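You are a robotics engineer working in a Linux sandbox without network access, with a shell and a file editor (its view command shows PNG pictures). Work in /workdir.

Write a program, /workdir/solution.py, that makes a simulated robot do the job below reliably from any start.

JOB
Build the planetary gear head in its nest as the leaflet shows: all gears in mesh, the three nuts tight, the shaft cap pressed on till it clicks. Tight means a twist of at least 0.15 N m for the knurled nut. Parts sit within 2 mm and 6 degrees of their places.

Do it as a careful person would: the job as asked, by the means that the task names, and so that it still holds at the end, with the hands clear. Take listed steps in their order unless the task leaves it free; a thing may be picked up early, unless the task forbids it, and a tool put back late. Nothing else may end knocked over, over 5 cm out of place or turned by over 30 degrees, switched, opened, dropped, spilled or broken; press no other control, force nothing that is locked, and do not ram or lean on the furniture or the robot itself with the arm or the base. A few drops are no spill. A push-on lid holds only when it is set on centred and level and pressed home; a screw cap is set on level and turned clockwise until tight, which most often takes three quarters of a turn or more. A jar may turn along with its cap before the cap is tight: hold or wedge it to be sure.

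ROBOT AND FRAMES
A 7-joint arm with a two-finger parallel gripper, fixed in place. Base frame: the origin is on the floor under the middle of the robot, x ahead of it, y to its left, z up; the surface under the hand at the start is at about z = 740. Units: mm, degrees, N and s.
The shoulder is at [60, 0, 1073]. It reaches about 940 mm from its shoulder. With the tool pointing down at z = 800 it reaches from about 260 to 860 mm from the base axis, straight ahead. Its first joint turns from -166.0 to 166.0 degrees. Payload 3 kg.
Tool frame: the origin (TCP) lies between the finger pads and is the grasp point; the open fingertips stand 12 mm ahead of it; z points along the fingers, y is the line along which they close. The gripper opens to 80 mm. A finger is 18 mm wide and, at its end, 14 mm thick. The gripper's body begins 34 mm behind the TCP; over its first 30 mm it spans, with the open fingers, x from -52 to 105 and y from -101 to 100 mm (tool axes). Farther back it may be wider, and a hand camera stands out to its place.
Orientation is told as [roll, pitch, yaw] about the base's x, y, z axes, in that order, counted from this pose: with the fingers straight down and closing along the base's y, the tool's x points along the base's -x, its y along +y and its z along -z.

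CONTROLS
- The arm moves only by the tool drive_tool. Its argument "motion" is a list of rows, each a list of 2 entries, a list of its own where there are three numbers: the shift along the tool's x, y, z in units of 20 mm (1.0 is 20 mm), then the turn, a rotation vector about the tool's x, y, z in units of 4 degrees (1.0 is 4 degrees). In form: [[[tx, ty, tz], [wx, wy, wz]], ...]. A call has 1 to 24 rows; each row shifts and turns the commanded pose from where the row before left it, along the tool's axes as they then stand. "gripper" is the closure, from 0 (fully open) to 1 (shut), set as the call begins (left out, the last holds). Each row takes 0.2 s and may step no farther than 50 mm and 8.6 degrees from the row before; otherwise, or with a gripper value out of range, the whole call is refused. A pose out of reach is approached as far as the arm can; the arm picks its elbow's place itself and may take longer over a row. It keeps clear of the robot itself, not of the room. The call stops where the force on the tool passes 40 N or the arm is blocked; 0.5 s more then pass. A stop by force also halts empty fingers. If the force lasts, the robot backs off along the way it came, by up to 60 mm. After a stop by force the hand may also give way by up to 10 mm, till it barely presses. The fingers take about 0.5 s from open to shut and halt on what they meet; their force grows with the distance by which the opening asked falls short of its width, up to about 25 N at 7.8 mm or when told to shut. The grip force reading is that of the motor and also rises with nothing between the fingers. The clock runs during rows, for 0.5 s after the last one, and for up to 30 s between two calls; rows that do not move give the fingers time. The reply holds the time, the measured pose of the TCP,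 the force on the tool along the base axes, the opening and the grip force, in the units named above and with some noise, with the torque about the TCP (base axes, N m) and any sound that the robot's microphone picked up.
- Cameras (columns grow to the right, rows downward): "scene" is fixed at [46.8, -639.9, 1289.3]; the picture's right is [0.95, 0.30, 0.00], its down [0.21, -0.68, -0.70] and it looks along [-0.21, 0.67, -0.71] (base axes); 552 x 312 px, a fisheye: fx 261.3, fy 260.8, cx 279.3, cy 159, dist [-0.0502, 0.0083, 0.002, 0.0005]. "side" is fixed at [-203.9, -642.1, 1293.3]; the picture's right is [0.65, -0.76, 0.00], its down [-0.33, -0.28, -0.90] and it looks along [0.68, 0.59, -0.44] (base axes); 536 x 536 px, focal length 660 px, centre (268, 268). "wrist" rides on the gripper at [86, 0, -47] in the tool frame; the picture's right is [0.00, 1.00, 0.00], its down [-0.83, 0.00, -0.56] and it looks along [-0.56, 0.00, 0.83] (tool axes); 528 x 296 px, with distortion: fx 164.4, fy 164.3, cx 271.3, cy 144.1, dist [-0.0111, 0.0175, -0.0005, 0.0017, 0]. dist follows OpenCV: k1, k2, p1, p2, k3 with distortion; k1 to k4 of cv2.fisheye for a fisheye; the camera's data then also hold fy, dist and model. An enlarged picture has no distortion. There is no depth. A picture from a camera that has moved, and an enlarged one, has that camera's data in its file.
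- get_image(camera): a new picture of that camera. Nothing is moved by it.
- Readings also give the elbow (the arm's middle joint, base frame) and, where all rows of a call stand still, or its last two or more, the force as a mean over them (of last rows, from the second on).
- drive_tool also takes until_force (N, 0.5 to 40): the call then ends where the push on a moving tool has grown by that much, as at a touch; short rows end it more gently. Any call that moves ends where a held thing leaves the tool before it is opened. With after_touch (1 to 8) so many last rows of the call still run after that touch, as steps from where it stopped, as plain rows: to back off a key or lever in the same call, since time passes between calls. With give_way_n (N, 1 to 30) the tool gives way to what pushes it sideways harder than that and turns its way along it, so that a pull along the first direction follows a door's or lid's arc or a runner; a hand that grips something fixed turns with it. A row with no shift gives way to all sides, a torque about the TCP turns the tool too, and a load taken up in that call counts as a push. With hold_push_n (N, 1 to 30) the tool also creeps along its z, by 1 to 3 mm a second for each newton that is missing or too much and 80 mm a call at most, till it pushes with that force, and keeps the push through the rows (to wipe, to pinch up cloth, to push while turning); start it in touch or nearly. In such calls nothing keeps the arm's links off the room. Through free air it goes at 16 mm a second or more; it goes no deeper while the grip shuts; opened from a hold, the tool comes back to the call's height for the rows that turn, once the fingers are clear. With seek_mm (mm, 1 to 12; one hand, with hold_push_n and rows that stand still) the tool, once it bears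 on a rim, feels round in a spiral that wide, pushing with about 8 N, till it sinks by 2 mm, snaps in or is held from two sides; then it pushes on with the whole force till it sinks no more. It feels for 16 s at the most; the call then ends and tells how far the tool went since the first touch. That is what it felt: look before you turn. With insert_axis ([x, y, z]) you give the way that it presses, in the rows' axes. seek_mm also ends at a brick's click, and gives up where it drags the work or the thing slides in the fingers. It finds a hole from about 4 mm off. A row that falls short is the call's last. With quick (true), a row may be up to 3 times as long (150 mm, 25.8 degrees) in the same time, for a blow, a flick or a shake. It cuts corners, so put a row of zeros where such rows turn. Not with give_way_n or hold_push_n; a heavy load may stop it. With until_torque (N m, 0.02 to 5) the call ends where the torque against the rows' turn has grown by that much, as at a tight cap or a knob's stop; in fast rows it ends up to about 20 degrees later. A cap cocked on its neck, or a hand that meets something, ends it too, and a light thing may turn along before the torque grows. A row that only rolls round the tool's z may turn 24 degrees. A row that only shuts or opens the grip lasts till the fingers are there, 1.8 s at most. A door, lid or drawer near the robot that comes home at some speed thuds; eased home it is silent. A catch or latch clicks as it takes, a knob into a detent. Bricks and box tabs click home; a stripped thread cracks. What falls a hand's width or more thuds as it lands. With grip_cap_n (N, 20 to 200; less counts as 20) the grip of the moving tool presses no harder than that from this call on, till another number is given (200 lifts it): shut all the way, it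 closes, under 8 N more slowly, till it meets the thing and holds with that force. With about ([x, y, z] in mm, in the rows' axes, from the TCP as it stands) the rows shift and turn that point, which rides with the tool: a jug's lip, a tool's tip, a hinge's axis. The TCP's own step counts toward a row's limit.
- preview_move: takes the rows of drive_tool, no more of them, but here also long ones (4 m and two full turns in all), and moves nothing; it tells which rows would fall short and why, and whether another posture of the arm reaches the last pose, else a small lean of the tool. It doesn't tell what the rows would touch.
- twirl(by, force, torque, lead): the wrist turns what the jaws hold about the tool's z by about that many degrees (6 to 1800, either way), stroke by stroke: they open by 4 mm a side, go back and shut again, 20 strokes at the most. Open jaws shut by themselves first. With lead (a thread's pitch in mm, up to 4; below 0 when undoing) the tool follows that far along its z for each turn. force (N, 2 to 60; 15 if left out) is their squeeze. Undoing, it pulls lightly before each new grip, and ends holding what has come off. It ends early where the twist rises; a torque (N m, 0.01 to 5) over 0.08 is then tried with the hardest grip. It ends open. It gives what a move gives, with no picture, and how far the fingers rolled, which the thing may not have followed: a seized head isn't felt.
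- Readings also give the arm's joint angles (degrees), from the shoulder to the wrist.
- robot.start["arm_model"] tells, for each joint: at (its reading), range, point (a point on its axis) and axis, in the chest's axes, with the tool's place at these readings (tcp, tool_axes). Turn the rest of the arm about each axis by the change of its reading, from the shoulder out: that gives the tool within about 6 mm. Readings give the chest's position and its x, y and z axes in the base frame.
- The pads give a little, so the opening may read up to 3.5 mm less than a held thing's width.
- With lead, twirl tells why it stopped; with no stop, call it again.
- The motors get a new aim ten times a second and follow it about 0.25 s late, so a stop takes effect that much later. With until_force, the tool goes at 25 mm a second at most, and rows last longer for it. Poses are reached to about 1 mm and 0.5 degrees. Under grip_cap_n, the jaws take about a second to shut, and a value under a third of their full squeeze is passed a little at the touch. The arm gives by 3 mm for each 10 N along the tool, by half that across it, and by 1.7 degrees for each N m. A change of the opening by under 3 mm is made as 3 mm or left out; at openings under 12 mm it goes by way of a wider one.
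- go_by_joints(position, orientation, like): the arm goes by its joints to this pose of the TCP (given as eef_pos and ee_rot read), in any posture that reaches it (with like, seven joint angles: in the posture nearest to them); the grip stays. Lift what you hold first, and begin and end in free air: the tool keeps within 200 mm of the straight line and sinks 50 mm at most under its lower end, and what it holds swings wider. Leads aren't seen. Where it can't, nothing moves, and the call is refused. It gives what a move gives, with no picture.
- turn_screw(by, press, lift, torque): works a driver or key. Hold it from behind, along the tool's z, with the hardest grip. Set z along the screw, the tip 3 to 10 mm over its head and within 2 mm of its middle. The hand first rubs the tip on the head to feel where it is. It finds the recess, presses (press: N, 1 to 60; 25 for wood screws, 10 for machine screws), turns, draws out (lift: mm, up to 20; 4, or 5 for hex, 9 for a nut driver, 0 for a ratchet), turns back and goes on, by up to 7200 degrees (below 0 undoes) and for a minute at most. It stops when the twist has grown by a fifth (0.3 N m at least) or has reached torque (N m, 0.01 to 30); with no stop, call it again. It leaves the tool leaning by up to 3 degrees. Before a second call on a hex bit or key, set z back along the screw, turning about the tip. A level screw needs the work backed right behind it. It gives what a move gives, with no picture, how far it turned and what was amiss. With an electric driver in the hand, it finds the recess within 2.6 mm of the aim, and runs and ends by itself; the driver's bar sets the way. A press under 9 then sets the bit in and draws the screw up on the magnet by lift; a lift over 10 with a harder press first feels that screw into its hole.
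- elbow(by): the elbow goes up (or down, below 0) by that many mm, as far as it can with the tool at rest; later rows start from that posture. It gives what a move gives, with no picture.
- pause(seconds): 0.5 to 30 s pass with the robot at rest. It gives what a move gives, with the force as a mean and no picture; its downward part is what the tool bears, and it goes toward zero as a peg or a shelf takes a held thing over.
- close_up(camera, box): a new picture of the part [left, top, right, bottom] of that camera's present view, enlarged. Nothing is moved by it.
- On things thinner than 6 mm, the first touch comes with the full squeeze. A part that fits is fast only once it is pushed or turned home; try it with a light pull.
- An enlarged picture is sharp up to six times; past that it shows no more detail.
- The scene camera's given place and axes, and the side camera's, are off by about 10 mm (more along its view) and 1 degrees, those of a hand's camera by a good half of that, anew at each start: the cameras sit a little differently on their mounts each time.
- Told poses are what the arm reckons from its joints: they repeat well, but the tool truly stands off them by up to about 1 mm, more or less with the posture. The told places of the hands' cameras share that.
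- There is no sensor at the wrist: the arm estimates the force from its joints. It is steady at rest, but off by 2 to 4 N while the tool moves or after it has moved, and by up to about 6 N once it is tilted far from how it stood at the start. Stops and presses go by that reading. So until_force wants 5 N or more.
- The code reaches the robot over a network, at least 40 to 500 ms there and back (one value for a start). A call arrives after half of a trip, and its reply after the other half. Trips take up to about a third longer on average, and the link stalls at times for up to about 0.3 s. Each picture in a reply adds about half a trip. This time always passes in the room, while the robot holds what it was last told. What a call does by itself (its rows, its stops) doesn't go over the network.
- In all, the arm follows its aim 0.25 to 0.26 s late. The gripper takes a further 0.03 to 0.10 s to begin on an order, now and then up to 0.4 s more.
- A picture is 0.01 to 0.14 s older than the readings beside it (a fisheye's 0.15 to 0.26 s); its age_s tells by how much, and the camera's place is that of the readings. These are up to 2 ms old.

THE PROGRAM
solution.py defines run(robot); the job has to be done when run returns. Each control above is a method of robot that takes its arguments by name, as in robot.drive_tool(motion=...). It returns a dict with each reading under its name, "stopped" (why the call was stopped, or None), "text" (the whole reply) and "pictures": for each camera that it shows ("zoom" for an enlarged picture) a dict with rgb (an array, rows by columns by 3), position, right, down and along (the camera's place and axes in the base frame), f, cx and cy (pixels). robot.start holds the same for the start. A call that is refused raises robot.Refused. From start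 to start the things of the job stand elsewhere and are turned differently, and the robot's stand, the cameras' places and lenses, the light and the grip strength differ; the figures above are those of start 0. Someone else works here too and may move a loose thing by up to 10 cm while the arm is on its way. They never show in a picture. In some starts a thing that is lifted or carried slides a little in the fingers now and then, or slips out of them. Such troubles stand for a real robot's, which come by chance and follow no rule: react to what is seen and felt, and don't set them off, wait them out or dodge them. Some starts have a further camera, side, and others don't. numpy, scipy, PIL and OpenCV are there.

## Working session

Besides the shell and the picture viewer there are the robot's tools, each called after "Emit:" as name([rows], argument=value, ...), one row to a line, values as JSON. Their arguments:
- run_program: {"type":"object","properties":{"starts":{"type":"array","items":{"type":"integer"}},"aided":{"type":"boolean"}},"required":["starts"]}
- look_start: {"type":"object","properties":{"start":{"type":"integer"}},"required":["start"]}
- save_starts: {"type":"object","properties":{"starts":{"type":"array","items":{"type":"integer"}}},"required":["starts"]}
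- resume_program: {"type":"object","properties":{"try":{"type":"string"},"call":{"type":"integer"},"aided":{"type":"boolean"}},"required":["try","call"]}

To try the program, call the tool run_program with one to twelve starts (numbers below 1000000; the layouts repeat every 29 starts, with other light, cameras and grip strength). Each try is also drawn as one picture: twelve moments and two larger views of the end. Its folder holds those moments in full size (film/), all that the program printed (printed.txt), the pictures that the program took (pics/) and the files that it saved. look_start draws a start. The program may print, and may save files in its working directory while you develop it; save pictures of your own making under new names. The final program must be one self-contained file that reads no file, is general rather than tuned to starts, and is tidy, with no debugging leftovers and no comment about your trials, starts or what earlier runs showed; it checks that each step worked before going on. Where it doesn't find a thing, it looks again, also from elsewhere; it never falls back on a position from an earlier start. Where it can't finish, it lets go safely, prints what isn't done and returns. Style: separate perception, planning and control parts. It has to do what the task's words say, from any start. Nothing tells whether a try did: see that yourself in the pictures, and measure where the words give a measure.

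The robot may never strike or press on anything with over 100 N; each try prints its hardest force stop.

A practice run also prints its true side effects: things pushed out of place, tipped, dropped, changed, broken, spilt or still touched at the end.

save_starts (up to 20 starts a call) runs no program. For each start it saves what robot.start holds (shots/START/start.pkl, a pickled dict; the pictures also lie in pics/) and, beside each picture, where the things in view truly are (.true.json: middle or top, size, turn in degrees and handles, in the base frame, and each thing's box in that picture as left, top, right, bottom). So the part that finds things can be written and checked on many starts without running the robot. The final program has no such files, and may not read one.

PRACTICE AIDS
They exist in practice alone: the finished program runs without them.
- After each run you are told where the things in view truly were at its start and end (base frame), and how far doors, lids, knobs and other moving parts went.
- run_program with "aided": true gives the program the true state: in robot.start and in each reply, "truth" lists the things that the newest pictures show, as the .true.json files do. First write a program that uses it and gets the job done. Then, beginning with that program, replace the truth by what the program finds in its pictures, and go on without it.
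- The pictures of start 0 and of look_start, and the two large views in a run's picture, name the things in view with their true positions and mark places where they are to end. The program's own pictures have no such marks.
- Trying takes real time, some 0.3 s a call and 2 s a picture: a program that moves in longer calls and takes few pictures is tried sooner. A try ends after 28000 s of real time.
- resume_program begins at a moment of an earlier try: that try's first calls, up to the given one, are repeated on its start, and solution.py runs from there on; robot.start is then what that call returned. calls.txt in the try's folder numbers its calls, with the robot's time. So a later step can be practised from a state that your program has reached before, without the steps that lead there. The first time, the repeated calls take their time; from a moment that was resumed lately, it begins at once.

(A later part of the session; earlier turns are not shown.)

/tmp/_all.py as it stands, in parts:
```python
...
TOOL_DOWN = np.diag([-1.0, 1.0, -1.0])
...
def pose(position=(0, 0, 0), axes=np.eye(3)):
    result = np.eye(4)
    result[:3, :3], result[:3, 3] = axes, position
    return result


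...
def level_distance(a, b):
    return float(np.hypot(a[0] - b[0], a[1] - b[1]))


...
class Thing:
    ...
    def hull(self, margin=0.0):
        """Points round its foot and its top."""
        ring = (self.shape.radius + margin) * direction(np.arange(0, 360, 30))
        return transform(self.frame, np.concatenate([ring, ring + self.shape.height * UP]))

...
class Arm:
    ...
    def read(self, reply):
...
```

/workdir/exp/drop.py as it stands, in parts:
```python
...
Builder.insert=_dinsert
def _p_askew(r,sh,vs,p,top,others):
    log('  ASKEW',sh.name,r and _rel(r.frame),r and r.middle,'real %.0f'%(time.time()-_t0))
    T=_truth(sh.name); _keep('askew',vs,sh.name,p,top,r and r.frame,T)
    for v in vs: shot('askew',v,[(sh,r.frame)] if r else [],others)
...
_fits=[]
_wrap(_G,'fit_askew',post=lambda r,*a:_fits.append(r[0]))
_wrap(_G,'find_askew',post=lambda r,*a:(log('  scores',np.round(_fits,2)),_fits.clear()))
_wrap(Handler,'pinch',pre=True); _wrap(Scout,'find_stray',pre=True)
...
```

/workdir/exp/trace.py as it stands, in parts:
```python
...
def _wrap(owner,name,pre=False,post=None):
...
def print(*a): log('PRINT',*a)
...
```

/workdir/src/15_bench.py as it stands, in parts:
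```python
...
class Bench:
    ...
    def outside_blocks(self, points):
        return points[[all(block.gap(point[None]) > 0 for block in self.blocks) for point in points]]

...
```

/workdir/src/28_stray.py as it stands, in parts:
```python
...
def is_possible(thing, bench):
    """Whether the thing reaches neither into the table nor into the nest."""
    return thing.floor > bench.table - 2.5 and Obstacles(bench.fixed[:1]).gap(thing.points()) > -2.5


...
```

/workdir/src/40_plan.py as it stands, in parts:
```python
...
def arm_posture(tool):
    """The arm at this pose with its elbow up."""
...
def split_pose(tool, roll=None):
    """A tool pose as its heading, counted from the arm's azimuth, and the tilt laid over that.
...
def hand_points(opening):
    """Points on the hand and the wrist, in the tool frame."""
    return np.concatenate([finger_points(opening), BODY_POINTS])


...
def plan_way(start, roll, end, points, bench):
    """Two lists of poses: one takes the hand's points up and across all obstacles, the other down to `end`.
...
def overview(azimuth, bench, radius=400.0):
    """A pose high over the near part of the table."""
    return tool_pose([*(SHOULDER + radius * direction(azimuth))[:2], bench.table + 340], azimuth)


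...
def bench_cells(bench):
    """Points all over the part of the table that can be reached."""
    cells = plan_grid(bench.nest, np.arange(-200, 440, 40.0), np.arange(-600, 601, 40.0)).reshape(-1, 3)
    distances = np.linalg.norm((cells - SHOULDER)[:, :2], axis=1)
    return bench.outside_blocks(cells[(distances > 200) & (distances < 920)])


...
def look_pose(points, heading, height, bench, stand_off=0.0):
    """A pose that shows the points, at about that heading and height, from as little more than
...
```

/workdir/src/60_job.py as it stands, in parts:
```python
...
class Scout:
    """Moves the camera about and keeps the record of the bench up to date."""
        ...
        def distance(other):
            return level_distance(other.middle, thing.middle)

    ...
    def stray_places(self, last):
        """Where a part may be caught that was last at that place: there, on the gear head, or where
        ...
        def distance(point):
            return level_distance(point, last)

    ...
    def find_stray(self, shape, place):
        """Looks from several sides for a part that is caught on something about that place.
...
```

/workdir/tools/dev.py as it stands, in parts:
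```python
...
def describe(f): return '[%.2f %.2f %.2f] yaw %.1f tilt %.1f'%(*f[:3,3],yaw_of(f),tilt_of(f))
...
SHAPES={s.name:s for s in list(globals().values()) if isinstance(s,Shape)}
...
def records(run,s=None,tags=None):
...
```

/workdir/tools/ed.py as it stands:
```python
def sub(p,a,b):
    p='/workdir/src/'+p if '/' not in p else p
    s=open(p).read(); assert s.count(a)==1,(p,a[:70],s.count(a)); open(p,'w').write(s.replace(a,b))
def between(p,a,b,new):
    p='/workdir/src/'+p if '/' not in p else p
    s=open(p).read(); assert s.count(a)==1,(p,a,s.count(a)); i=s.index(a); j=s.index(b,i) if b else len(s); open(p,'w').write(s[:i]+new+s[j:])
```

```bash
cd /workdir; python3 - <<'E'
exec(open('/workdir/tools/ed.py').read())
between('60_job.py','''        def distance(point):
            return level_distance(point, last)''','    def find_stray(','''        places, points = [self.bench.nest[:3, 3]], [last] + self.riddles
        for point in sorted(points, key=lambda point: level_distance(point, last)):
            place = np.mean([other for other in points if level_distance(other, point) < 45], axis=0)
            if all(level_distance(place, other) > 45 for other in places):
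                places.append(place)
        return sorted(places[:5], key=lambda place: level_distance(place, last))

''')
E
sleep 200; sort -n /tmp/a0 /tmp/a1; cat tools/build.py; cat exp/which.py | cut -c1-200; cat tools/chains2.py | head -40
```

```text
12 233 steel planet gear [10.00 -69.24 38.62] yaw -176.5 tilt 40.8 floor 67 sc 0.17 [0.63 0.   0.05 0.  ] 39s
12 237 steel planet gear [-38.97 1.09 36.71] yaw -1.0 tilt 88.6 floor 59 sc 0.21 [0.38 0.26 0.16 0.05] 40s
16 56 steel planet gear [-41.47 0.03 24.50] yaw -179.9 tilt 85.5 floor 47 sc 0.36 [0.58 0.52 0.35 0.01] 43s
16 68 steel planet gear [-51.74 15.89 13.31] yaw 161.9 tilt 92.3 floor 35 sc 0.35 [0.63 0.55 0.2  0.01] 42s
18 172 nylon planet gear [-42.93 -8.33 21.61] yaw 8.4 tilt 88.2 floor 44 sc 0.35 [0.79 0.14 0.48 0.  ] 56s
18 184 nylon planet gear [-53.54 -10.80 16.53] yaw -171.2 tilt 90.8 floor 39 sc 0.39 [0.56 0.33 0.62 0.04] 57s
20 161 knurled nut [0.55 2.58 71.99] yaw 111.5 tilt 158.3 floor 88 sc 0.34 [0.52 0.35 0.19 0.28] 74s
20 93 input pinion [15.20 8.03 57.13] yaw 0.0 tilt 0.1 floor 91 sc 0.67 [0.7  0.6  0.76 0.62] 118s
import sys, glob, base64, pickle, zlib
src=''.join(open(f).read() for f in sorted(glob.glob('/workdir/src/*.py')))
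args=sys.argv[1:]
if args:
    src+='\n\n'+open('/workdir/exp/harness.py').read()
    for a in args:
        if a.endswith('.pkl'): src+='\nSTATE=%r\n'%base64.b64encode(zlib.compress(open(a,'rb').read()))
        elif a.endswith('.py'): src+='\n\n'+open(a).read()
        else: src+='\n'+a+'\n'
open('/workdir/solution.py','w').write(src); compile(src,'solution.py','exec'); print('built',len(src.splitlines()),'lines')
_STARTS={0: [529.5, -5.7, 1018.7], 1: [171.5, 331.9, 1097.9], 2: [539.8, -126.9, 1070.2], 3: [371.4, 130.8, 1062.8], 4: [500.0, -66.8, 1073.3], 5: [498.5, -12.3, 1028.8], 6: [402.1, 271.2, 1023.7], 7:
def which_start(robot): return min(_STARTS,key=lambda s:np.linalg.norm(np.array(_STARTS[s])-robot.start['eef_pos']))
_n=__name__; __name__='x'
exec(open('/workdir/tools/allgrips.py').read()); __name__=_n
from multiprocessing import Pool
def job(k):
    out=[]
    for shape,rest in ((STAGE_CARRIER,180),(INPUT_FLANGE,180),(OUTPUT_CARRIER,64)):
        b=bench_of(best[k][1]); t0=time.time()
        c=[t for t in b.loose if t.shape is shape]
        if not c: continue
        b.loose.remove(c[0]); t=Thing(shape,resting_pose(shape,rest,20,np.array([*c[0].middle[:2],b.table]))); b.loose.append(t)
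        g,_=H(b).plan_grip(t,[])
        if not g: out.append(shape.name[:5]+' NOGRIP'); continue
        tool=g.tool_for(t); L=load_of(t,tool); b.loose.remove(t); r=best_release(L)
        try:
            sd=plan_set_down(L,r,tool,b)
            out.append('%s rest %d lean %d gap %.0f cost %.1f (%.0fs)'%(shape.name[:5],r.rest,lean_of(sd),b.obstacles().gap(swept_points(sd,hand_points(60))),posture_cost(sd,b,b.obstacles(),60) or -1,time.time()-t0))
        except Trouble as e: out.append(shape.name[:5]+' NOPLACE')
    return '%d %s'%(k,'; '.join(out))
print(len(BODY_POINTS))
b=bench_of(best[15][1]); tool=pose([533.8,286.8,793.3],Rotation.from_euler('xyz',[-1.4,84.2,-44.9],degrees=True).as_matrix()@TOOL_DOWN)
print(Obstacles([t for t in b.loose if t.shape is PINION]).gap(swept_points(tool,hand_points(60))))
with Pool(2) as p:
    for o in p.imap(job,[int(a) for a in sys.argv[1:]] or sorted(best)): print(o,flush=True)
```

```bash
cd /workdir; sort -n /tmp/a0 /tmp/a1 | tail -3; sed -i 's/^_FIRST=.*/_FIRST={1:0,6:1,9:5,10:7,12:4,16:5,17:7,18:13,19:10,20:15,22:13,25:14}/; s/>3700/>4300/; s/def _p_askew(r,sh,vs,p,top,others):/def _p_askew(r,sh,vs,p,top,others,b):/; s/lambda r,\*a:_fits.append(r\[0\])/lambda r,*a:None/' exp/drop.py; python3 - <<'E'
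s=open('/workdir/exp/drop.py').read()
s=s.replace("""_wrap(_G,'fit_askew',post=lambda r,*a:None)""","""_fa=fit_askew
def fit_askew(sh,*a):
    for fit in _fa(sh,*a):
        if is_possible(fit[1],_ctx['bench']): _fits.append(fit[0])
        yield fit""").replace("np.round(_fits,2)","np.round(sorted(_fits)[::-1][:6],2)")
open('/workdir/exp/drop.py','w').write(s)
E
tail -14 exp/drop.py; python3 tools/build.py exp/trace.py exp/which.py exp/drop.py "Builder.ATTEMPTS=6"; awk 'length>120' src/*.py; python3 -m pyflakes solution.py 2>/dev/null | head
```

```text
18 184 nylon planet gear [-53.54 -10.80 16.53] yaw -171.2 tilt 90.8 floor 39 sc 0.39 [0.56 0.33 0.62 0.04] 57s
20 161 knurled nut [0.55 2.58 71.99] yaw 111.5 tilt 158.3 floor 88 sc 0.34 [0.52 0.35 0.19 0.28] 74s
20 93 input pinion [15.20 8.03 57.13] yaw 0.0 tilt 0.1 floor 91 sc 0.67 [0.7  0.6  0.76 0.62] 118s
def _p_askew(r,sh,vs,p,top,others,b):
    log('  ASKEW',sh.name,r and _rel(r.frame),r and r.middle,'real %.0f'%(time.time()-_t0))
    T=_truth(sh.name); _keep('askew',vs,sh.name,p,top,r and r.frame,T)
    for v in vs: shot('askew',v,[(sh,r.frame)] if r else [],others)
_wrap(_G,'find_askew',post=_p_askew)
_fits=[]
_fa=fit_askew
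def fit_askew(sh,*a):
    for fit in _fa(sh,*a):
        if is_possible(fit[1],_ctx['bench']): _fits.append(fit[0])
        yield fit
_wrap(_G,'find_askew',post=lambda r,*a:(log('  scores',np.round(sorted(_fits)[::-1][:6],2)),_fits.clear()))
_wrap(Handler,'pinch',pre=True); _wrap(Scout,'find_stray',pre=True)
NutRunner.tighten=lambda s:None
built 2999 lines
```

```bash
cd /workdir; cat > /tmp/t.py <<'E'
exec(open('/workdir/tools/dev.py').read())
r=list(records(42,22,['identify']))[-1]; b=r.bench
t=Thing(SHAPES[r.extra[1][0]],r.extra[1][1]); b.loose.append(t)
tool=look_pose(t.hull(),59.56,150,b); print(describe(tool))
a,d=plan_way(overview(40,b),-0.0,tool,hand_points(80),b); print(len(a),len(d),len(bench_cells(b)))
s=Scout(None,None,b); s.riddles=[np.array(p+[740.]) for p in ([490,279],[476,277],[512,272],[1157,285],[488,258])]
print(s.stray_places(np.array([375.7,351.3,913.6])),b.nest[:3,3])
print(b.outside_blocks(np.zeros((0,3))).shape if 0 else '')
# start 17: the way out of the set-down pose
r=list(records(42,17,['held']))[-1]; b=r.bench
st=pose([585.2,350.9,809.2],Rotation.from_euler('xyz',[-0.2,42.5,168.6],degrees=True).as_matrix()@TOOL_DOWN)
print(split_pose(st)[0],split_pose(st,-50)[0],arm_posture(st))
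E
python3 /tmp/t.py; sort -n /tmp/a0 /tmp/a1 | tail -3
```

```text
[468.46 549.04 843.70] yaw -120.4 tilt 180.0
13 24 399
[array([375.7, 351.3, 913.6]), array([325.17, 396.35, 740.7 ]), array([491.5, 271.5, 740. ]), array([1157.,  285.,  740.])] [325.17 396.35 740.7 ]

134.9298439473501 134.9298439473501 Posture(wrist=array([414.5 , 447.32, 919.45]), twist=np.float64(83.1881506185669), bend=np.float64(-29.753493339707695), roll=np.float64(-224.3384399343937))
18 184 nylon planet gear [-53.54 -10.80 16.53] yaw -171.2 tilt 90.8 floor 39 sc 0.39 [0.56 0.33 0.62 0.04] 57s
20 161 knurled nut [0.55 2.58 71.99] yaw 111.5 tilt 158.3 floor 88 sc 0.34 [0.52 0.35 0.19 0.28] 74s
20 93 input pinion [15.20 8.03 57.13] yaw 0.0 tilt 0.1 floor 91 sc 0.67 [0.7  0.6  0.76 0.62] 118s
```

Emit:
run_program(starts=[1,6,9,10,12,16,17,18,19,20,22,25], aided=true)

```text
start 1: the program ran to its end; ended at 1319 s after 598 calls; force stops 1, the hardest at 40 N; side effects: gear output on the floor; picture: runs/043_start1/film.png
truly, at the start (base frame, mm): output flange middle [177.0, 408.0, 776.0], turned -10.0 degrees; gear head bearing middle [232.0, 520.0, 745.0], turned -178.0 degrees; gear head bearing middle [339.0, 611.0, 745.0], turned -34.0 degrees; output carrier middle [269.0, 649.0, 772.0], turned -110.0 degrees; stage carrier middle [473.0, 64.0, 755.0], turned 150.0 degrees; tall ring gear middle [239.0, 827.0, 755.0], turned -47.0 degrees; short ring gear middle [433.0, 322.0, 749.0], turned 141.0 degrees; steel planet gear middle [25.0, 755.0, 746.0], turned -148.0 degrees; steel planet gear middle [107.0, 812.0, 746.0], turned -80.0 degrees; steel planet gear middle [-18.0, 510.0, 746.0], turned -120.0 degrees; nylon planet gear middle [528.0, 417.0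, 746.0], turned 10.0 degrees; nylon planet gear middle [541.0, 108.0, 746.0], turned -163.0 degrees; nylon planet gear middle [651.0, 117.0, 746.0], turned 89.0 degrees; input pinion middle [414.0, 536.0, 763.0], turned 24.0 degrees; input flange middle [476.0, 491.0, 749.0], turned 46.0 degrees; knurled nut middle [662.0, 239.0, 748.0], turned 130.0 degrees
truly, at the end (base frame, mm): output flange middle [327.0, 389.0, 810.0], turned -75.0 degrees; gear head bearing middle [325.0, 396.0, 790.0], turned 158.0 degrees; gear head bearing middle [339.0, 611.0, 745.0], turned -34.0 degrees; output carrier middle [-108.0, 350.0, 19.0], turned -4.0 degrees; stage carrier middle [473.0, 64.0, 755.0], turned 150.0 degrees; tall ring gear middle [239.0, 827.0, 755.0], turned -47.0 degrees; short ring gear middle [433.0, 322.0, 749.0], turned 141.0 degrees; steel planet gear middle [25.0, 755.0, 746.0], turned -148.0 degrees; steel planet gear middle [107.0, 812.0, 746.0], turned -80.0 degrees; steel planet gear middle [-18.0, 510.0, 746.0], turned -120.0 degrees; nylon planet gear middle [528.0, 417.0, 746.0], turned 10.0 degrees; nylon planet gear middle [541.0, 108.0, 746.0], turned -163.0 degrees; nylon planet gear middle [651.0, 117.0, 746.0], turned 89.0 degrees; input pinion middle [414.0, 536.0, 763.0], turned 24.0 degrees; input flange middle [476.0, 491.0, 749.0], turned 46.0 degrees; knurled nut middle [662.0, 239.0, 748.0], turned 130.0 degrees

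start 6: the program ran to its end; ended at 4914 s after 1753 calls; force stops 0; side effects: none; picture: runs/043_start6/film.png
truly, at the start (base frame, mm): output flange middle [225.0, 403.0, 776.0], turned 176.0 degrees; gear head bearing middle [38.0, 762.0, 745.0], turned 60.0 degrees; gear head bearing middle [103.0, 725.0, 745.0], turned 121.0 degrees; output carrier middle [235.0, 768.0, 772.0], turned 168.0 degrees; stage carrier middle [379.0, 214.0, 755.0], turned 1.0 degrees; tall ring gear middle [279.0, 620.0, 755.0], turned 114.0 degrees; short ring gear middle [537.0, 337.0, 749.0], turned 123.0 degrees; steel planet gear middle [69.0, 490.0, 746.0], turned 79.0 degrees; steel planet gear middle [393.0, 553.0, 746.0], turned 158.0 degrees; steel planet gear middle [112.0, 623.0, 746.0], turned 105.0 degrees; nylon planet gear middle [499.0, 433.0, 746.0], turned -138.0 degrees; nylon planet gear middle [607.0, 189.0, 746.0], turned 72.0 degrees; nylon planet gear middle [541.0, 168.0, 746.0], turned -108.0 degrees; input pinion middle [739.0, -1.0, 763.0], turned -159.0 degrees; input flange middle [548.0, 21.0, 749.0], turned 11.0 degrees; knurled nut middle [427.0, 284.0, 748.0], turned -144.0 degrees
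truly, at the end (base frame, mm): output flange middle [354.0, 363.0, 810.0], turned 165.0 degrees; gear head bearing middle [38.0, 762.0, 745.0], turned 60.0 degrees; gear head bearing middle [361.0, 361.0, 790.0], turned -129.0 degrees; output carrier middle [527.0, 312.0, 763.0], turned 160.0 degrees; stage carrier middle [379.0, 214.0, 755.0], turned 1.0 degrees; tall ring gear middle [279.0, 620.0, 755.0], turned 114.0 degrees; short ring gear middle [540.0, 337.0, 749.0], turned 125.0 degrees; steel planet gear middle [69.0, 490.0, 746.0], turned 79.0 degrees; steel planet gear middle [393.0, 553.0, 746.0], turned 158.0 degrees; steel planet gear middle [112.0, 623.0, 746.0], turned 105.0 degrees; nylon planet gear middle [499.0, 433.0, 746.0], turned -138.0 degrees; nylon planet gear middle [607.0, 189.0, 746.0], turned 72.0 degrees; nylon planet gear middle [541.0, 168.0, 746.0], turned -108.0 degrees; input pinion middle [739.0, -1.0, 763.0], turned -159.0 degrees; input flange middle [548.0, 21.0, 749.0], turned 11.0 degrees; knurled nut middle [427.0, 284.0, 748.0], turned -144.0 degrees

start 9: the program ran to its end; ended at 1252 s after 550 calls; force stops 0; side effects: gear steel2 on the floor; picture: runs/043_start9/film.png
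truly, at the start (base frame, mm): output flange middle [150.0, 468.0, 776.0], turned 74.0 degrees; gear head bearing middle [410.0, 557.0, 745.0], turned 134.0 degrees; gear head bearing middle [323.0, 555.0, 745.0], turned -8.0 degrees; output carrier middle [252.0, 552.0, 772.0], turned 131.0 degrees; stage carrier middle [372.0, 324.0, 755.0], turned 115.0 degrees; tall ring gear middle [295.0, 693.0, 755.0], turned 141.0 degrees; short ring gear middle [512.0, 443.0, 749.0], turned 57.0 degrees; steel planet gear middle [332.0, 794.0, 746.0], turned -104.0 degrees; steel planet gear middle [430.0, 670.0, 746.0], turned 75.0 degrees; steel planet gear middle [510.0, 592.0, 746.0], turned 125.0 degrees; nylon planet gear middle [574.0, 263.0, 746.0], turned 10.0 degrees; nylon planet gear middle [413.0, 190.0, 746.0], turned 108.0 degrees; nylon planet gear middle [549.0, 152.0, 746.0], turned 23.0 degrees; input pinion middle [365.0, 228.0, 763.0], turned -90.0 degrees; input flange middle [767.0, 330.0, 749.0], turned 123.0 degrees; knurled nut middle [534.0, 549.0, 748.0], turned -17.0 degrees
truly, at the end (base frame, mm):

start 10: the program ran to its end; ended at 1502 s after 652 calls; force stops 1, the hardest at 40 N; side effects: none; picture: runs/043_start10/film.png
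truly, at the start (base frame, mm): output flange middle [169.0, 376.0, 776.0], turned -43.0 degrees; gear head bearing middle [122.0, 652.0, 745.0], turned 143.0 degrees; gear head bearing middle [17.0, 653.0, 745.0], turned 1.0 degrees; output carrier middle [443.0, 509.0, 772.0], turned -93.0 degrees; stage carrier middle [235.0, 290.0, 755.0], turned 39.0 degrees; tall ring gear middle [195.0, 743.0, 755.0], turned -68.0 degrees; short ring gear middle [665.0, 315.0, 749.0], turned 130.0 degrees; steel planet gear middle [93.0, 462.0, 746.0], turned -20.0 degrees; steel planet gear middle [60.0, 775.0, 746.0], turned 92.0 degrees; steel planet gear middle [359.0, 585.0, 746.0], turned 89.0 degrees; nylon planet gear middle [470.0, 195.0, 746.0], turned -57.0 degrees; nylon planet gear middle [361.0, 160.0, 746.0], turned -177.0 degrees; nylon planet gear middle [385.0, 246.0, 746.0], turned -82.0 degrees; input pinion middle [350.0, 316.0, 763.0], turned 17.0 degrees; input flange middle [645.0, 45.0, 749.0], turned 156.0 degrees; knurled nut middle [301.0, 213.0, 748.0], turned -21.0 degrees
truly, at the end (base frame, mm): output flange middle [292.0, 425.0, 810.0], turned -75.0 degrees; gear head bearing middle [290.0, 432.0, 790.0], turned 113.0 degrees; gear head bearing middle [17.0, 653.0, 745.0], turned 1.0 degrees; output carrier middle [290.0, 432.0, 781.0], turned -16.0 degrees; stage carrier middle [290.0, 432.0, 816.0], turned 97.0 degrees; tall ring gear middle [292.0, 425.0, 797.0], turned -75.0 degrees; short ring gear middle [283.0, 433.0, 822.0], turned 165.0 degrees; steel planet gear middle [271.0, 437.0, 807.0], turned -24.0 degrees; steel planet gear middle [295.0, 412.0, 807.0], turned 72.0 degrees; nylon planet gear middle [470.0, 195.0,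 746.0], turned -57.0 degrees; nylon planet gear middle [361.0, 160.0, 746.0], turned -177.0 degrees; nylon planet gear middle [288.0, 441.0, 825.0], turned -71.0 degrees; input pinion middle [350.0, 316.0, 763.0], turned 17.0 degrees; input flange middle [645.0, 45.0, 749.0], turned 156.0 degrees; knurled nut middle [301.0, 213.0, 748.0], turned -21.0 degrees; knurled nut middle [524.0, 350.0, 748.0], turned -145.0 degrees

start 12: the program ran to its end; ended at 1542 s after 660 calls; force stops 0; side effects: none; picture: runs/043_start12/film.png
truly, at the start (base frame, mm): output flange middle [417.0, 303.0, 776.0], turned 130.0 degrees; gear head bearing middle [653.0, -5.0, 745.0], turned -63.0 degrees; gear head bearing middle [528.0, 312.0, 745.0], turned -105.0 degrees; output carrier middle [488.0, 510.0, 772.0], turned -27.0 degrees; stage carrier middle [545.0, -70.0, 755.0], turned 85.0 degrees; tall ring gear middle [740.0, 361.0, 755.0], turned 14.0 degrees; short ring gear middle [615.0, -205.0, 749.0], turned 144.0 degrees; steel planet gear middle [398.0, 411.0, 746.0], turned -46.0 degrees; steel planet gear middle [547.0, 147.0, 746.0], turned -144.0 degrees; steel planet gear middle [632.0, 264.0, 746.0], turned 47.0 degrees; nylon planet gear middle [338.0, -62.0, 746.0], turned 73.0 degrees; nylon planet gear middle [473.0, -393.0, 746.0], turned 129.0 degrees; nylon planet gear middle [497.0, -474.0, 746.0], turned 63.0 degrees; input pinion middle [792.0, -256.0, 763.0], turned 130.0 degrees; input flange middle [345.0, -289.0, 749.0], turned 130.0 degrees; knurled nut middle [791.0, -415.0, 748.0], turned 28.0 degrees
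truly, at the end (base frame, mm): output flange middle [457.0, 6.0, 810.0], turned 120.0 degrees; gear head bearing middle [460.0, 0.0, 790.0], turned -49.0 degrees; gear head bearing middle [528.0, 312.0, 745.0], turned -105.0 degrees; output carrier middle [460.0, 0.0, 781.0], turned -61.0 degrees; stage carrier middle [545.0, -70.0, 755.0], turned 85.0 degrees; tall ring gear middle [467.0, 0.0, 797.0], turned 0.0 degrees; short ring gear middle [615.0, -205.0, 749.0], turned 144.0 degrees; steel planet gear middle [465.0, -15.0, 813.0], turned -44.0 degrees; steel planet gear middle [481.0, 0.0, 807.0], turned 72.0 degrees; steel planet gear middle [451.0, 17.0, 807.0], turned 1.0 degrees; nylon planet gear middle [338.0, -62.0, 746.0], turned 73.0 degrees; nylon planet gear middle [473.0, -393.0, 746.0], turned 129.0 degrees; nylon planet gear middle [497.0, -474.0, 746.0], turned 63.0 degrees; input pinion middle [792.0, -256.0, 763.0], turned 130.0 degrees; input flange middle [345.0, -289.0, 749.0], turned 130.0 degrees; knurled nut middle [791.0, -415.0, 748.0], turned 28.0 degrees

start 16: the program ran to its end; ended at 1720 s after 687 calls; force stops 1, the hardest at 40 N; side effects: none; picture: runs/043_start16/film.png
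truly, at the start (base frame, mm): output flange middle [366.0, 415.0, 776.0], turned 61.0 degrees; gear head bearing middle [528.0, 458.0, 745.0], turned -128.0 degrees; gear head bearing middle [533.0, 251.0, 745.0], turned 163.0 degrees; output carrier middle [584.0, 373.0, 772.0], turned 118.0 degrees; stage carrier middle [460.0, -260.0, 755.0], turned 177.0 degrees; tall ring gear middle [583.0, 54.0, 755.0], turned -168.0 degrees; short ring gear middle [359.0, -365.0, 749.0], turned 175.0 degrees; steel planet gear middle [596.0, 202.0, 746.0], turned 115.0 degrees; steel planet gear middle [309.0, 274.0, 746.0], turned -75.0 degrees; steel planet gear middle [428.0, 221.0, 746.0], turned -11.0 degrees; nylon planet gear middle [388.0, 146.0, 746.0], turned -88.0 degrees; nylon planet gear middle [604.0, -439.0, 746.0], turned 24.0 degrees; nylon planet gear middle [532.0, -486.0, 746.0], turned -153.0 degrees; input pinion middle [290.0, -135.0, 763.0], turned 175.0 degrees; input flange middle [602.0, -241.0, 749.0], turned 74.0 degrees; knurled nut middle [685.0, -419.0, 748.0], turned 10.0 degrees
truly, at the end (base frame, mm): output flange middle [467.0, 0.0, 810.0], turned 0.0 degrees; gear head bearing middle [528.0, 458.0, 745.0], turned -128.0 degrees; gear head bearing middle [461.0, 0.0, 790.0], turned 149.0 degrees; output carrier middle [461.0, 0.0, 781.0], turned 85.0 degrees; stage carrier middle [460.0, -260.0, 755.0], turned 177.0 degrees; tall ring gear middle [457.0, 5.0, 797.0], turned 120.0 degrees; short ring gear middle [359.0, -365.0, 749.0], turned 175.0 degrees; steel planet gear middle [444.0, 11.0, 807.0], turned 176.0 degrees; steel planet gear middle [445.0, -11.0, 807.0], turned 130.0 degrees; steel planet gear middle [479.0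, 8.0, 807.0], turned -92.0 degrees; nylon planet gear middle [388.0, 146.0, 746.0], turned -88.0 degrees; nylon planet gear middle [604.0, -439.0, 746.0], turned 24.0 degrees; nylon planet gear middle [532.0, -486.0, 746.0], turned -153.0 degrees; input pinion middle [290.0, -135.0, 763.0], turned 175.0 degrees; input flange middle [602.0, -241.0, 749.0], turned 74.0 degrees; knurled nut middle [685.0, -419.0, 748.0], turned 10.0 degrees

start 17: the program ran to its end; ended at 1231 s after 614 calls; force stops 1, the hardest at 40 N; side effects: gear stage on the floor; picture: runs/043_start17/film.png
truly, at the start (base frame, mm): output flange middle [429.0, 174.0, 776.0], turned -172.0 degrees; gear head bearing middle [388.0, 362.0, 745.0], turned -15.0 degrees; gear head bearing middle [512.0, 571.0, 745.0], turned 24.0 degrees; output carrier middle [638.0, 92.0, 772.0], turned 42.0 degrees; stage carrier middle [350.0, -3.0, 755.0], turned 112.0 degrees; tall ring gear middle [499.0, 407.0, 755.0], turned 143.0 degrees; short ring gear middle [622.0, -42.0, 749.0], turned 88.0 degrees; steel planet gear middle [619.0, 199.0, 746.0], turned -139.0 degrees; steel planet gear middle [633.0, 407.0, 746.0], turned -5.0 degrees; steel planet gear middle [816.0, 443.0, 746.0], turned 146.0 degrees; nylon planet gear middle [367.0, -181.0, 746.0], turned -22.0 degrees; nylon planet gear middle [362.0, -243.0, 746.0], turned 37.0 degrees; nylon planet gear middle [494.0, -181.0, 746.0], turned 165.0 degrees; input pinion middle [539.0, 129.0, 763.0], turned -60.0 degrees; input flange middle [604.0, -196.0, 749.0], turned -77.0 degrees; knurled nut middle [402.0, -104.0, 748.0], turned -24.0 degrees
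truly, at the end (base frame, mm): output flange middle [457.0, 56.0, 810.0], turned 120.0 degrees; gear head bearing middle [460.0, 50.0, 790.0], turned -45.0 degrees; gear head bearing middle [512.0, 571.0, 745.0], turned 24.0 degrees; output carrier middle [461.0, 50.0, 781.0], turned 62.0 degrees; stage carrier middle [251.0, -94.0, 15.0], turned 48.0 degrees; tall ring gear middle [457.0, 56.0, 797.0], turned 120.0 degrees; short ring gear middle [622.0, -42.0, 749.0], turned 88.0 degrees; steel planet gear middle [481.0, 50.0, 807.0], turned 70.0 degrees; steel planet gear middle [450.0, 67.0, 807.0], turned -1.0 degrees; steel planet gear middle [451.0, 32.0, 807.0], turned 22.0 degrees; nylon planet gear middle [367.0, -181.0, 746.0], turned -22.0 degrees; nylon planet gear middle [362.0, -243.0, 746.0], turned 37.0 degrees; nylon planet gear middle [494.0, -181.0, 746.0], turned 165.0 degrees; input pinion middle [539.0, 129.0, 763.0], turned -60.0 degrees; input flange middle [604.0, -196.0, 749.0], turned -77.0 degrees; knurled nut middle [402.0, -104.0, 748.0], turned -24.0 degrees

start 18: the simulator could not run this start; take another

start 19: the program ran to its end; ended at 1369 s after 606 calls; force stops 1, the hardest at 40 N; side effects: none; picture: runs/043_start19/film.png
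truly, at the start (base frame, mm): output flange middle [291.0, 407.0, 776.0], turned 70.0 degrees; gear head bearing middle [304.0, 573.0, 745.0], turned -81.0 degrees; gear head bearing middle [187.0, 435.0, 745.0], turned 50.0 degrees; output carrier middle [367.0, 610.0, 772.0], turned 131.0 degrees; stage carrier middle [666.0, 210.0, 755.0], turned -56.0 degrees; tall ring gear middle [94.0, 517.0, 755.0], turned 87.0 degrees; short ring gear middle [499.0, 421.0, 749.0], turned 116.0 degrees; steel planet gear middle [364.0, 706.0, 746.0], turned 99.0 degrees; steel planet gear middle [247.0, 606.0, 746.0], turned 152.0 degrees; steel planet gear middle [198.0, 685.0, 746.0], turned 77.0 degrees; nylon planet gear middle [767.0, 221.0, 746.0], turned 111.0 degrees; nylon planet gear middle [543.0, 177.0, 746.0], turned -167.0 degrees; nylon planet gear middle [376.0, 143.0, 746.0], turned 50.0 degrees; input pinion middle [621.0, 384.0, 763.0], turned 109.0 degrees; input flange middle [816.0, 31.0, 749.0], turned -17.0 degrees; knurled nut middle [598.0, 115.0, 748.0], turned 73.0 degrees
truly, at the end (base frame, mm): output flange middle [401.0, 330.0, 810.0], turned 45.0 degrees; gear head bearing middle [304.0, 573.0, 745.0], turned -81.0 degrees; gear head bearing middle [396.0, 325.0, 790.0], turned 35.0 degrees; output carrier middle [396.0, 325.0, 781.0], turned 104.0 degrees; stage carrier middle [396.0, 325.0, 816.0], turned -19.0 degrees; tall ring gear middle [401.0, 330.0, 797.0], turned 45.0 degrees; short ring gear middle [401.0, 330.0, 822.0], turned 45.0 degrees; steel planet gear middle [411.0, 339.0, 807.0], turned 118.0 degrees; steel planet gear middle [401.0, 305.0, 807.0], turned 47.0 degrees; nylon planet gear middle [767.0, 221.0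, 746.0], turned 111.0 degrees; nylon planet gear middle [390.0, 339.0, 830.0], turned -154.0 degrees; nylon planet gear middle [412.0, 338.0, 825.0], turned 78.0 degrees; input pinion middle [621.0, 384.0, 763.0], turned 109.0 degrees; input flange middle [816.0, 31.0, 749.0], turned -17.0 degrees; knurled nut middle [598.0, 115.0, 748.0], turned 73.0 degrees; knurled nut middle [653.0, 75.0, 748.0], turned 25.0 degrees

start 20: the program ran to its end; ended at 1905 s after 908 calls; force stops 1, the hardest at 40 N; side effects: none; picture: runs/043_start20/film.png
truly, at the start (base frame, mm): output flange middle [459.0, 151.0, 776.0], turned 38.0 degrees; gear head bearing middle [563.0, 431.0, 745.0], turned 50.0 degrees; gear head bearing middle [554.0, 195.0, 745.0], turned -180.0 degrees; output carrier middle [725.0, 350.0, 772.0], turned -168.0 degrees; stage carrier middle [457.0, -60.0, 755.0], turned 81.0 degrees; tall ring gear middle [700.0, 178.0, 755.0], turned 161.0 degrees; short ring gear middle [736.0, -43.0, 749.0], turned -23.0 degrees; steel planet gear middle [464.0, 286.0, 746.0], turned 33.0 degrees; steel planet gear middle [422.0, 514.0, 746.0], turned -44.0 degrees; steel planet gear middle [689.0, 525.0, 746.0], turned 142.0 degrees; nylon planet gear middle [567.0, -338.0, 746.0], turned -27.0 degrees; nylon planet gear middle [579.0, -25.0, 746.0], turned 57.0 degrees; nylon planet gear middle [709.0, 62.0, 746.0], turned 18.0 degrees; input pinion middle [491.0, -209.0, 763.0], turned -157.0 degrees; input flange middle [888.0, -213.0, 749.0], turned -178.0 degrees; knurled nut middle [652.0, -170.0, 748.0], turned -71.0 degrees
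truly, at the end (base frame, mm): output flange middle [567.0, 100.0, 810.0], turned 1.0 degrees; gear head bearing middle [550.0, 400.0, 745.0], turned 44.0 degrees; output carrier middle [560.0, 99.0, 781.0], turned 178.0 degrees; stage carrier middle [561.0, 101.0, 816.0], turned 66.0 degrees; tall ring gear middle [557.0, 106.0, 797.0], turned 121.0 degrees; short ring gear middle [567.0, 100.0, 822.0], turned 1.0 degrees; steel planet gear middle [580.0, 99.0, 807.0], turned 8.0 degrees; steel planet gear middle [550.0, 117.0, 807.0], turned -71.0 degrees; steel planet gear middle [549.0, 83.0, 807.0], turned 104.0 degrees; nylon planet gear middle [552.0, 82.0, 825.0], turned 19.0 degrees; nylon planet gear middle [581.0, 103.0, 825.0], turned 33.0 degrees; nylon planet gear middle [549.0, 117.0, 825.0], turned 68.0 degrees; input pinion middle [561.0, 100.0, 842.0], turned -138.0 degrees; input flange middle [567.0, 100.0, 841.0], turned 0.0 degrees; knurled nut middle [538.0, 61.0, 849.0], turned -91.0 degrees; knurled nut middle [537.0, 138.0, 849.0], turned -109.0 degrees

start 22: the program ran to its end; ended at 2224 s after 1037 calls; force stops 0; side effects: gear nut3 on the floor; picture: runs/043_start22/film.png
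truly, at the start (base frame, mm): output flange middle [234.0, 664.0, 776.0], turned 164.0 degrees; gear head bearing middle [75.0, 477.0, 745.0], turned 176.0 degrees; gear head bearing middle [182.0, 452.0, 745.0], turned 52.0 degrees; output carrier middle [255.0, 529.0, 772.0], turned 123.0 degrees; stage carrier middle [143.0, 384.0, 755.0], turned 130.0 degrees; tall ring gear middle [136.0, 836.0, 755.0], turned -89.0 degrees; short ring gear middle [400.0, 498.0, 749.0], turned -179.0 degrees; steel planet gear middle [92.0, 694.0, 746.0], turned -14.0 degrees; steel planet gear middle [135.0, 565.0, 746.0], turned -48.0 degrees; steel planet gear middle [24.0, 745.0, 746.0], turned -48.0 degrees; nylon planet gear middle [268.0, 304.0, 746.0], turned 104.0 degrees; nylon planet gear middle [461.0, 182.0, 746.0], turned -150.0 degrees; nylon planet gear middle [553.0, 159.0, 746.0], turned 140.0 degrees; input pinion middle [659.0, 321.0, 763.0], turned -149.0 degrees; input flange middle [503.0, 381.0, 749.0], turned 145.0 degrees; knurled nut middle [555.0, 214.0, 748.0], turned -55.0 degrees
truly, at the end (base frame, mm): output flange middle [318.0, 398.0, 810.0], turned 165.0 degrees; gear head bearing middle [75.0, 477.0, 745.0], turned 176.0 degrees; gear head bearing middle [325.0, 396.0, 790.0], turned 53.0 degrees; output carrier middle [325.0, 396.0, 781.0], turned 107.0 degrees; stage carrier middle [325.0, 396.0, 816.0], turned 115.0 degrees; tall ring gear middle [327.0, 389.0, 797.0], turned -75.0 degrees; short ring gear middle [327.0, 389.0, 822.0], turned -75.0 degrees; steel planet gear middle [305.0, 400.0, 807.0], turned -30.0 degrees; steel planet gear middle [339.0, 411.0, 807.0], turned -101.0 degrees; steel planet gear middle [331.0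, 376.0, 807.0], turned -103.0 degrees; nylon planet gear middle [337.0, 413.0, 825.0], turned 101.0 degrees; nylon planet gear middle [305.0, 397.0, 825.0], turned -91.0 degrees; nylon planet gear middle [333.0, 378.0, 825.0], turned 172.0 degrees; input pinion middle [325.0, 396.0, 842.0], turned -123.0 degrees; input flange middle [330.0, 401.0, 841.0], turned 45.0 degrees; knurled nut middle [356.0, 427.0, 849.0], turned 77.0 degrees

start 25: the program ran to its end; ended at 2546 s after 1160 calls; force stops 0; side effects: none; picture: runs/043_start25/film.png
truly, at the start (base frame, mm): output flange middle [316.0, 615.0, 776.0], turned -43.0 degrees; gear head bearing middle [112.0, 372.0, 745.0], turned -67.0 degrees; gear head bearing middle [163.0, 724.0, 745.0], turned 116.0 degrees; output carrier middle [418.0, 411.0, 772.0], turned 9.0 degrees; stage carrier middle [258.0, 349.0, 755.0], turned 147.0 degrees; tall ring gear middle [3.0, 564.0, 755.0], turned -150.0 degrees; short ring gear middle [605.0, -23.0, 749.0], turned -55.0 degrees; steel planet gear middle [174.0, 542.0, 746.0], turned 45.0 degrees; steel planet gear middle [133.0, 485.0, 746.0], turned -149.0 degrees; steel planet gear middle [156.0, 643.0, 746.0], turned 174.0 degrees; nylon planet gear middle [769.0, 123.0, 746.0], turned 57.0 degrees; nylon planet gear middle [613.0, 121.0, 746.0], turned 147.0 degrees; nylon planet gear middle [843.0, 202.0, 746.0], turned 85.0 degrees; input pinion middle [484.0, 441.0, 763.0], turned 142.0 degrees; input flange middle [687.0, 206.0, 749.0], turned 173.0 degrees; knurled nut middle [519.0, 375.0, 748.0], turned -12.0 degrees
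truly, at the end (base frame, mm): output flange middle [398.0, 318.0, 810.0], turned -75.0 degrees; gear head bearing middle [396.0, 325.0, 790.0], turned -99.0 degrees; gear head bearing middle [396.0, 324.0, 848.0], turned 78.0 degrees; output carrier middle [396.0, 325.0, 781.0], turned -15.0 degrees; stage carrier middle [396.0, 324.0, 816.0], turned 108.0 degrees; tall ring gear middle [389.0, 327.0, 797.0], turned 165.0 degrees; short ring gear middle [401.0, 330.0, 822.0], turned 45.0 degrees; steel planet gear middle [377.0, 330.0, 807.0], turned 43.0 degrees; steel planet gear middle [410.0, 339.0, 807.0], turned 163.0 degrees; steel planet gear middle [401.0, 305.0, 807.0], turned 140.0 degrees; nylon planet gear middle [376.0, 329.0, 825.0], turned 112.0 degrees; nylon planet gear middle [410.0, 339.0, 825.0], turned -173.0 degrees; nylon planet gear middle [402.0, 305.0, 825.0], turned 114.0 degrees; input pinion middle [396.0, 324.0, 842.0], turned 143.0 degrees; input flange middle [389.0, 326.0, 841.0], turned 165.0 degrees; knurled nut middle [408.0, 282.0, 849.0], turned -89.0 degrees
```

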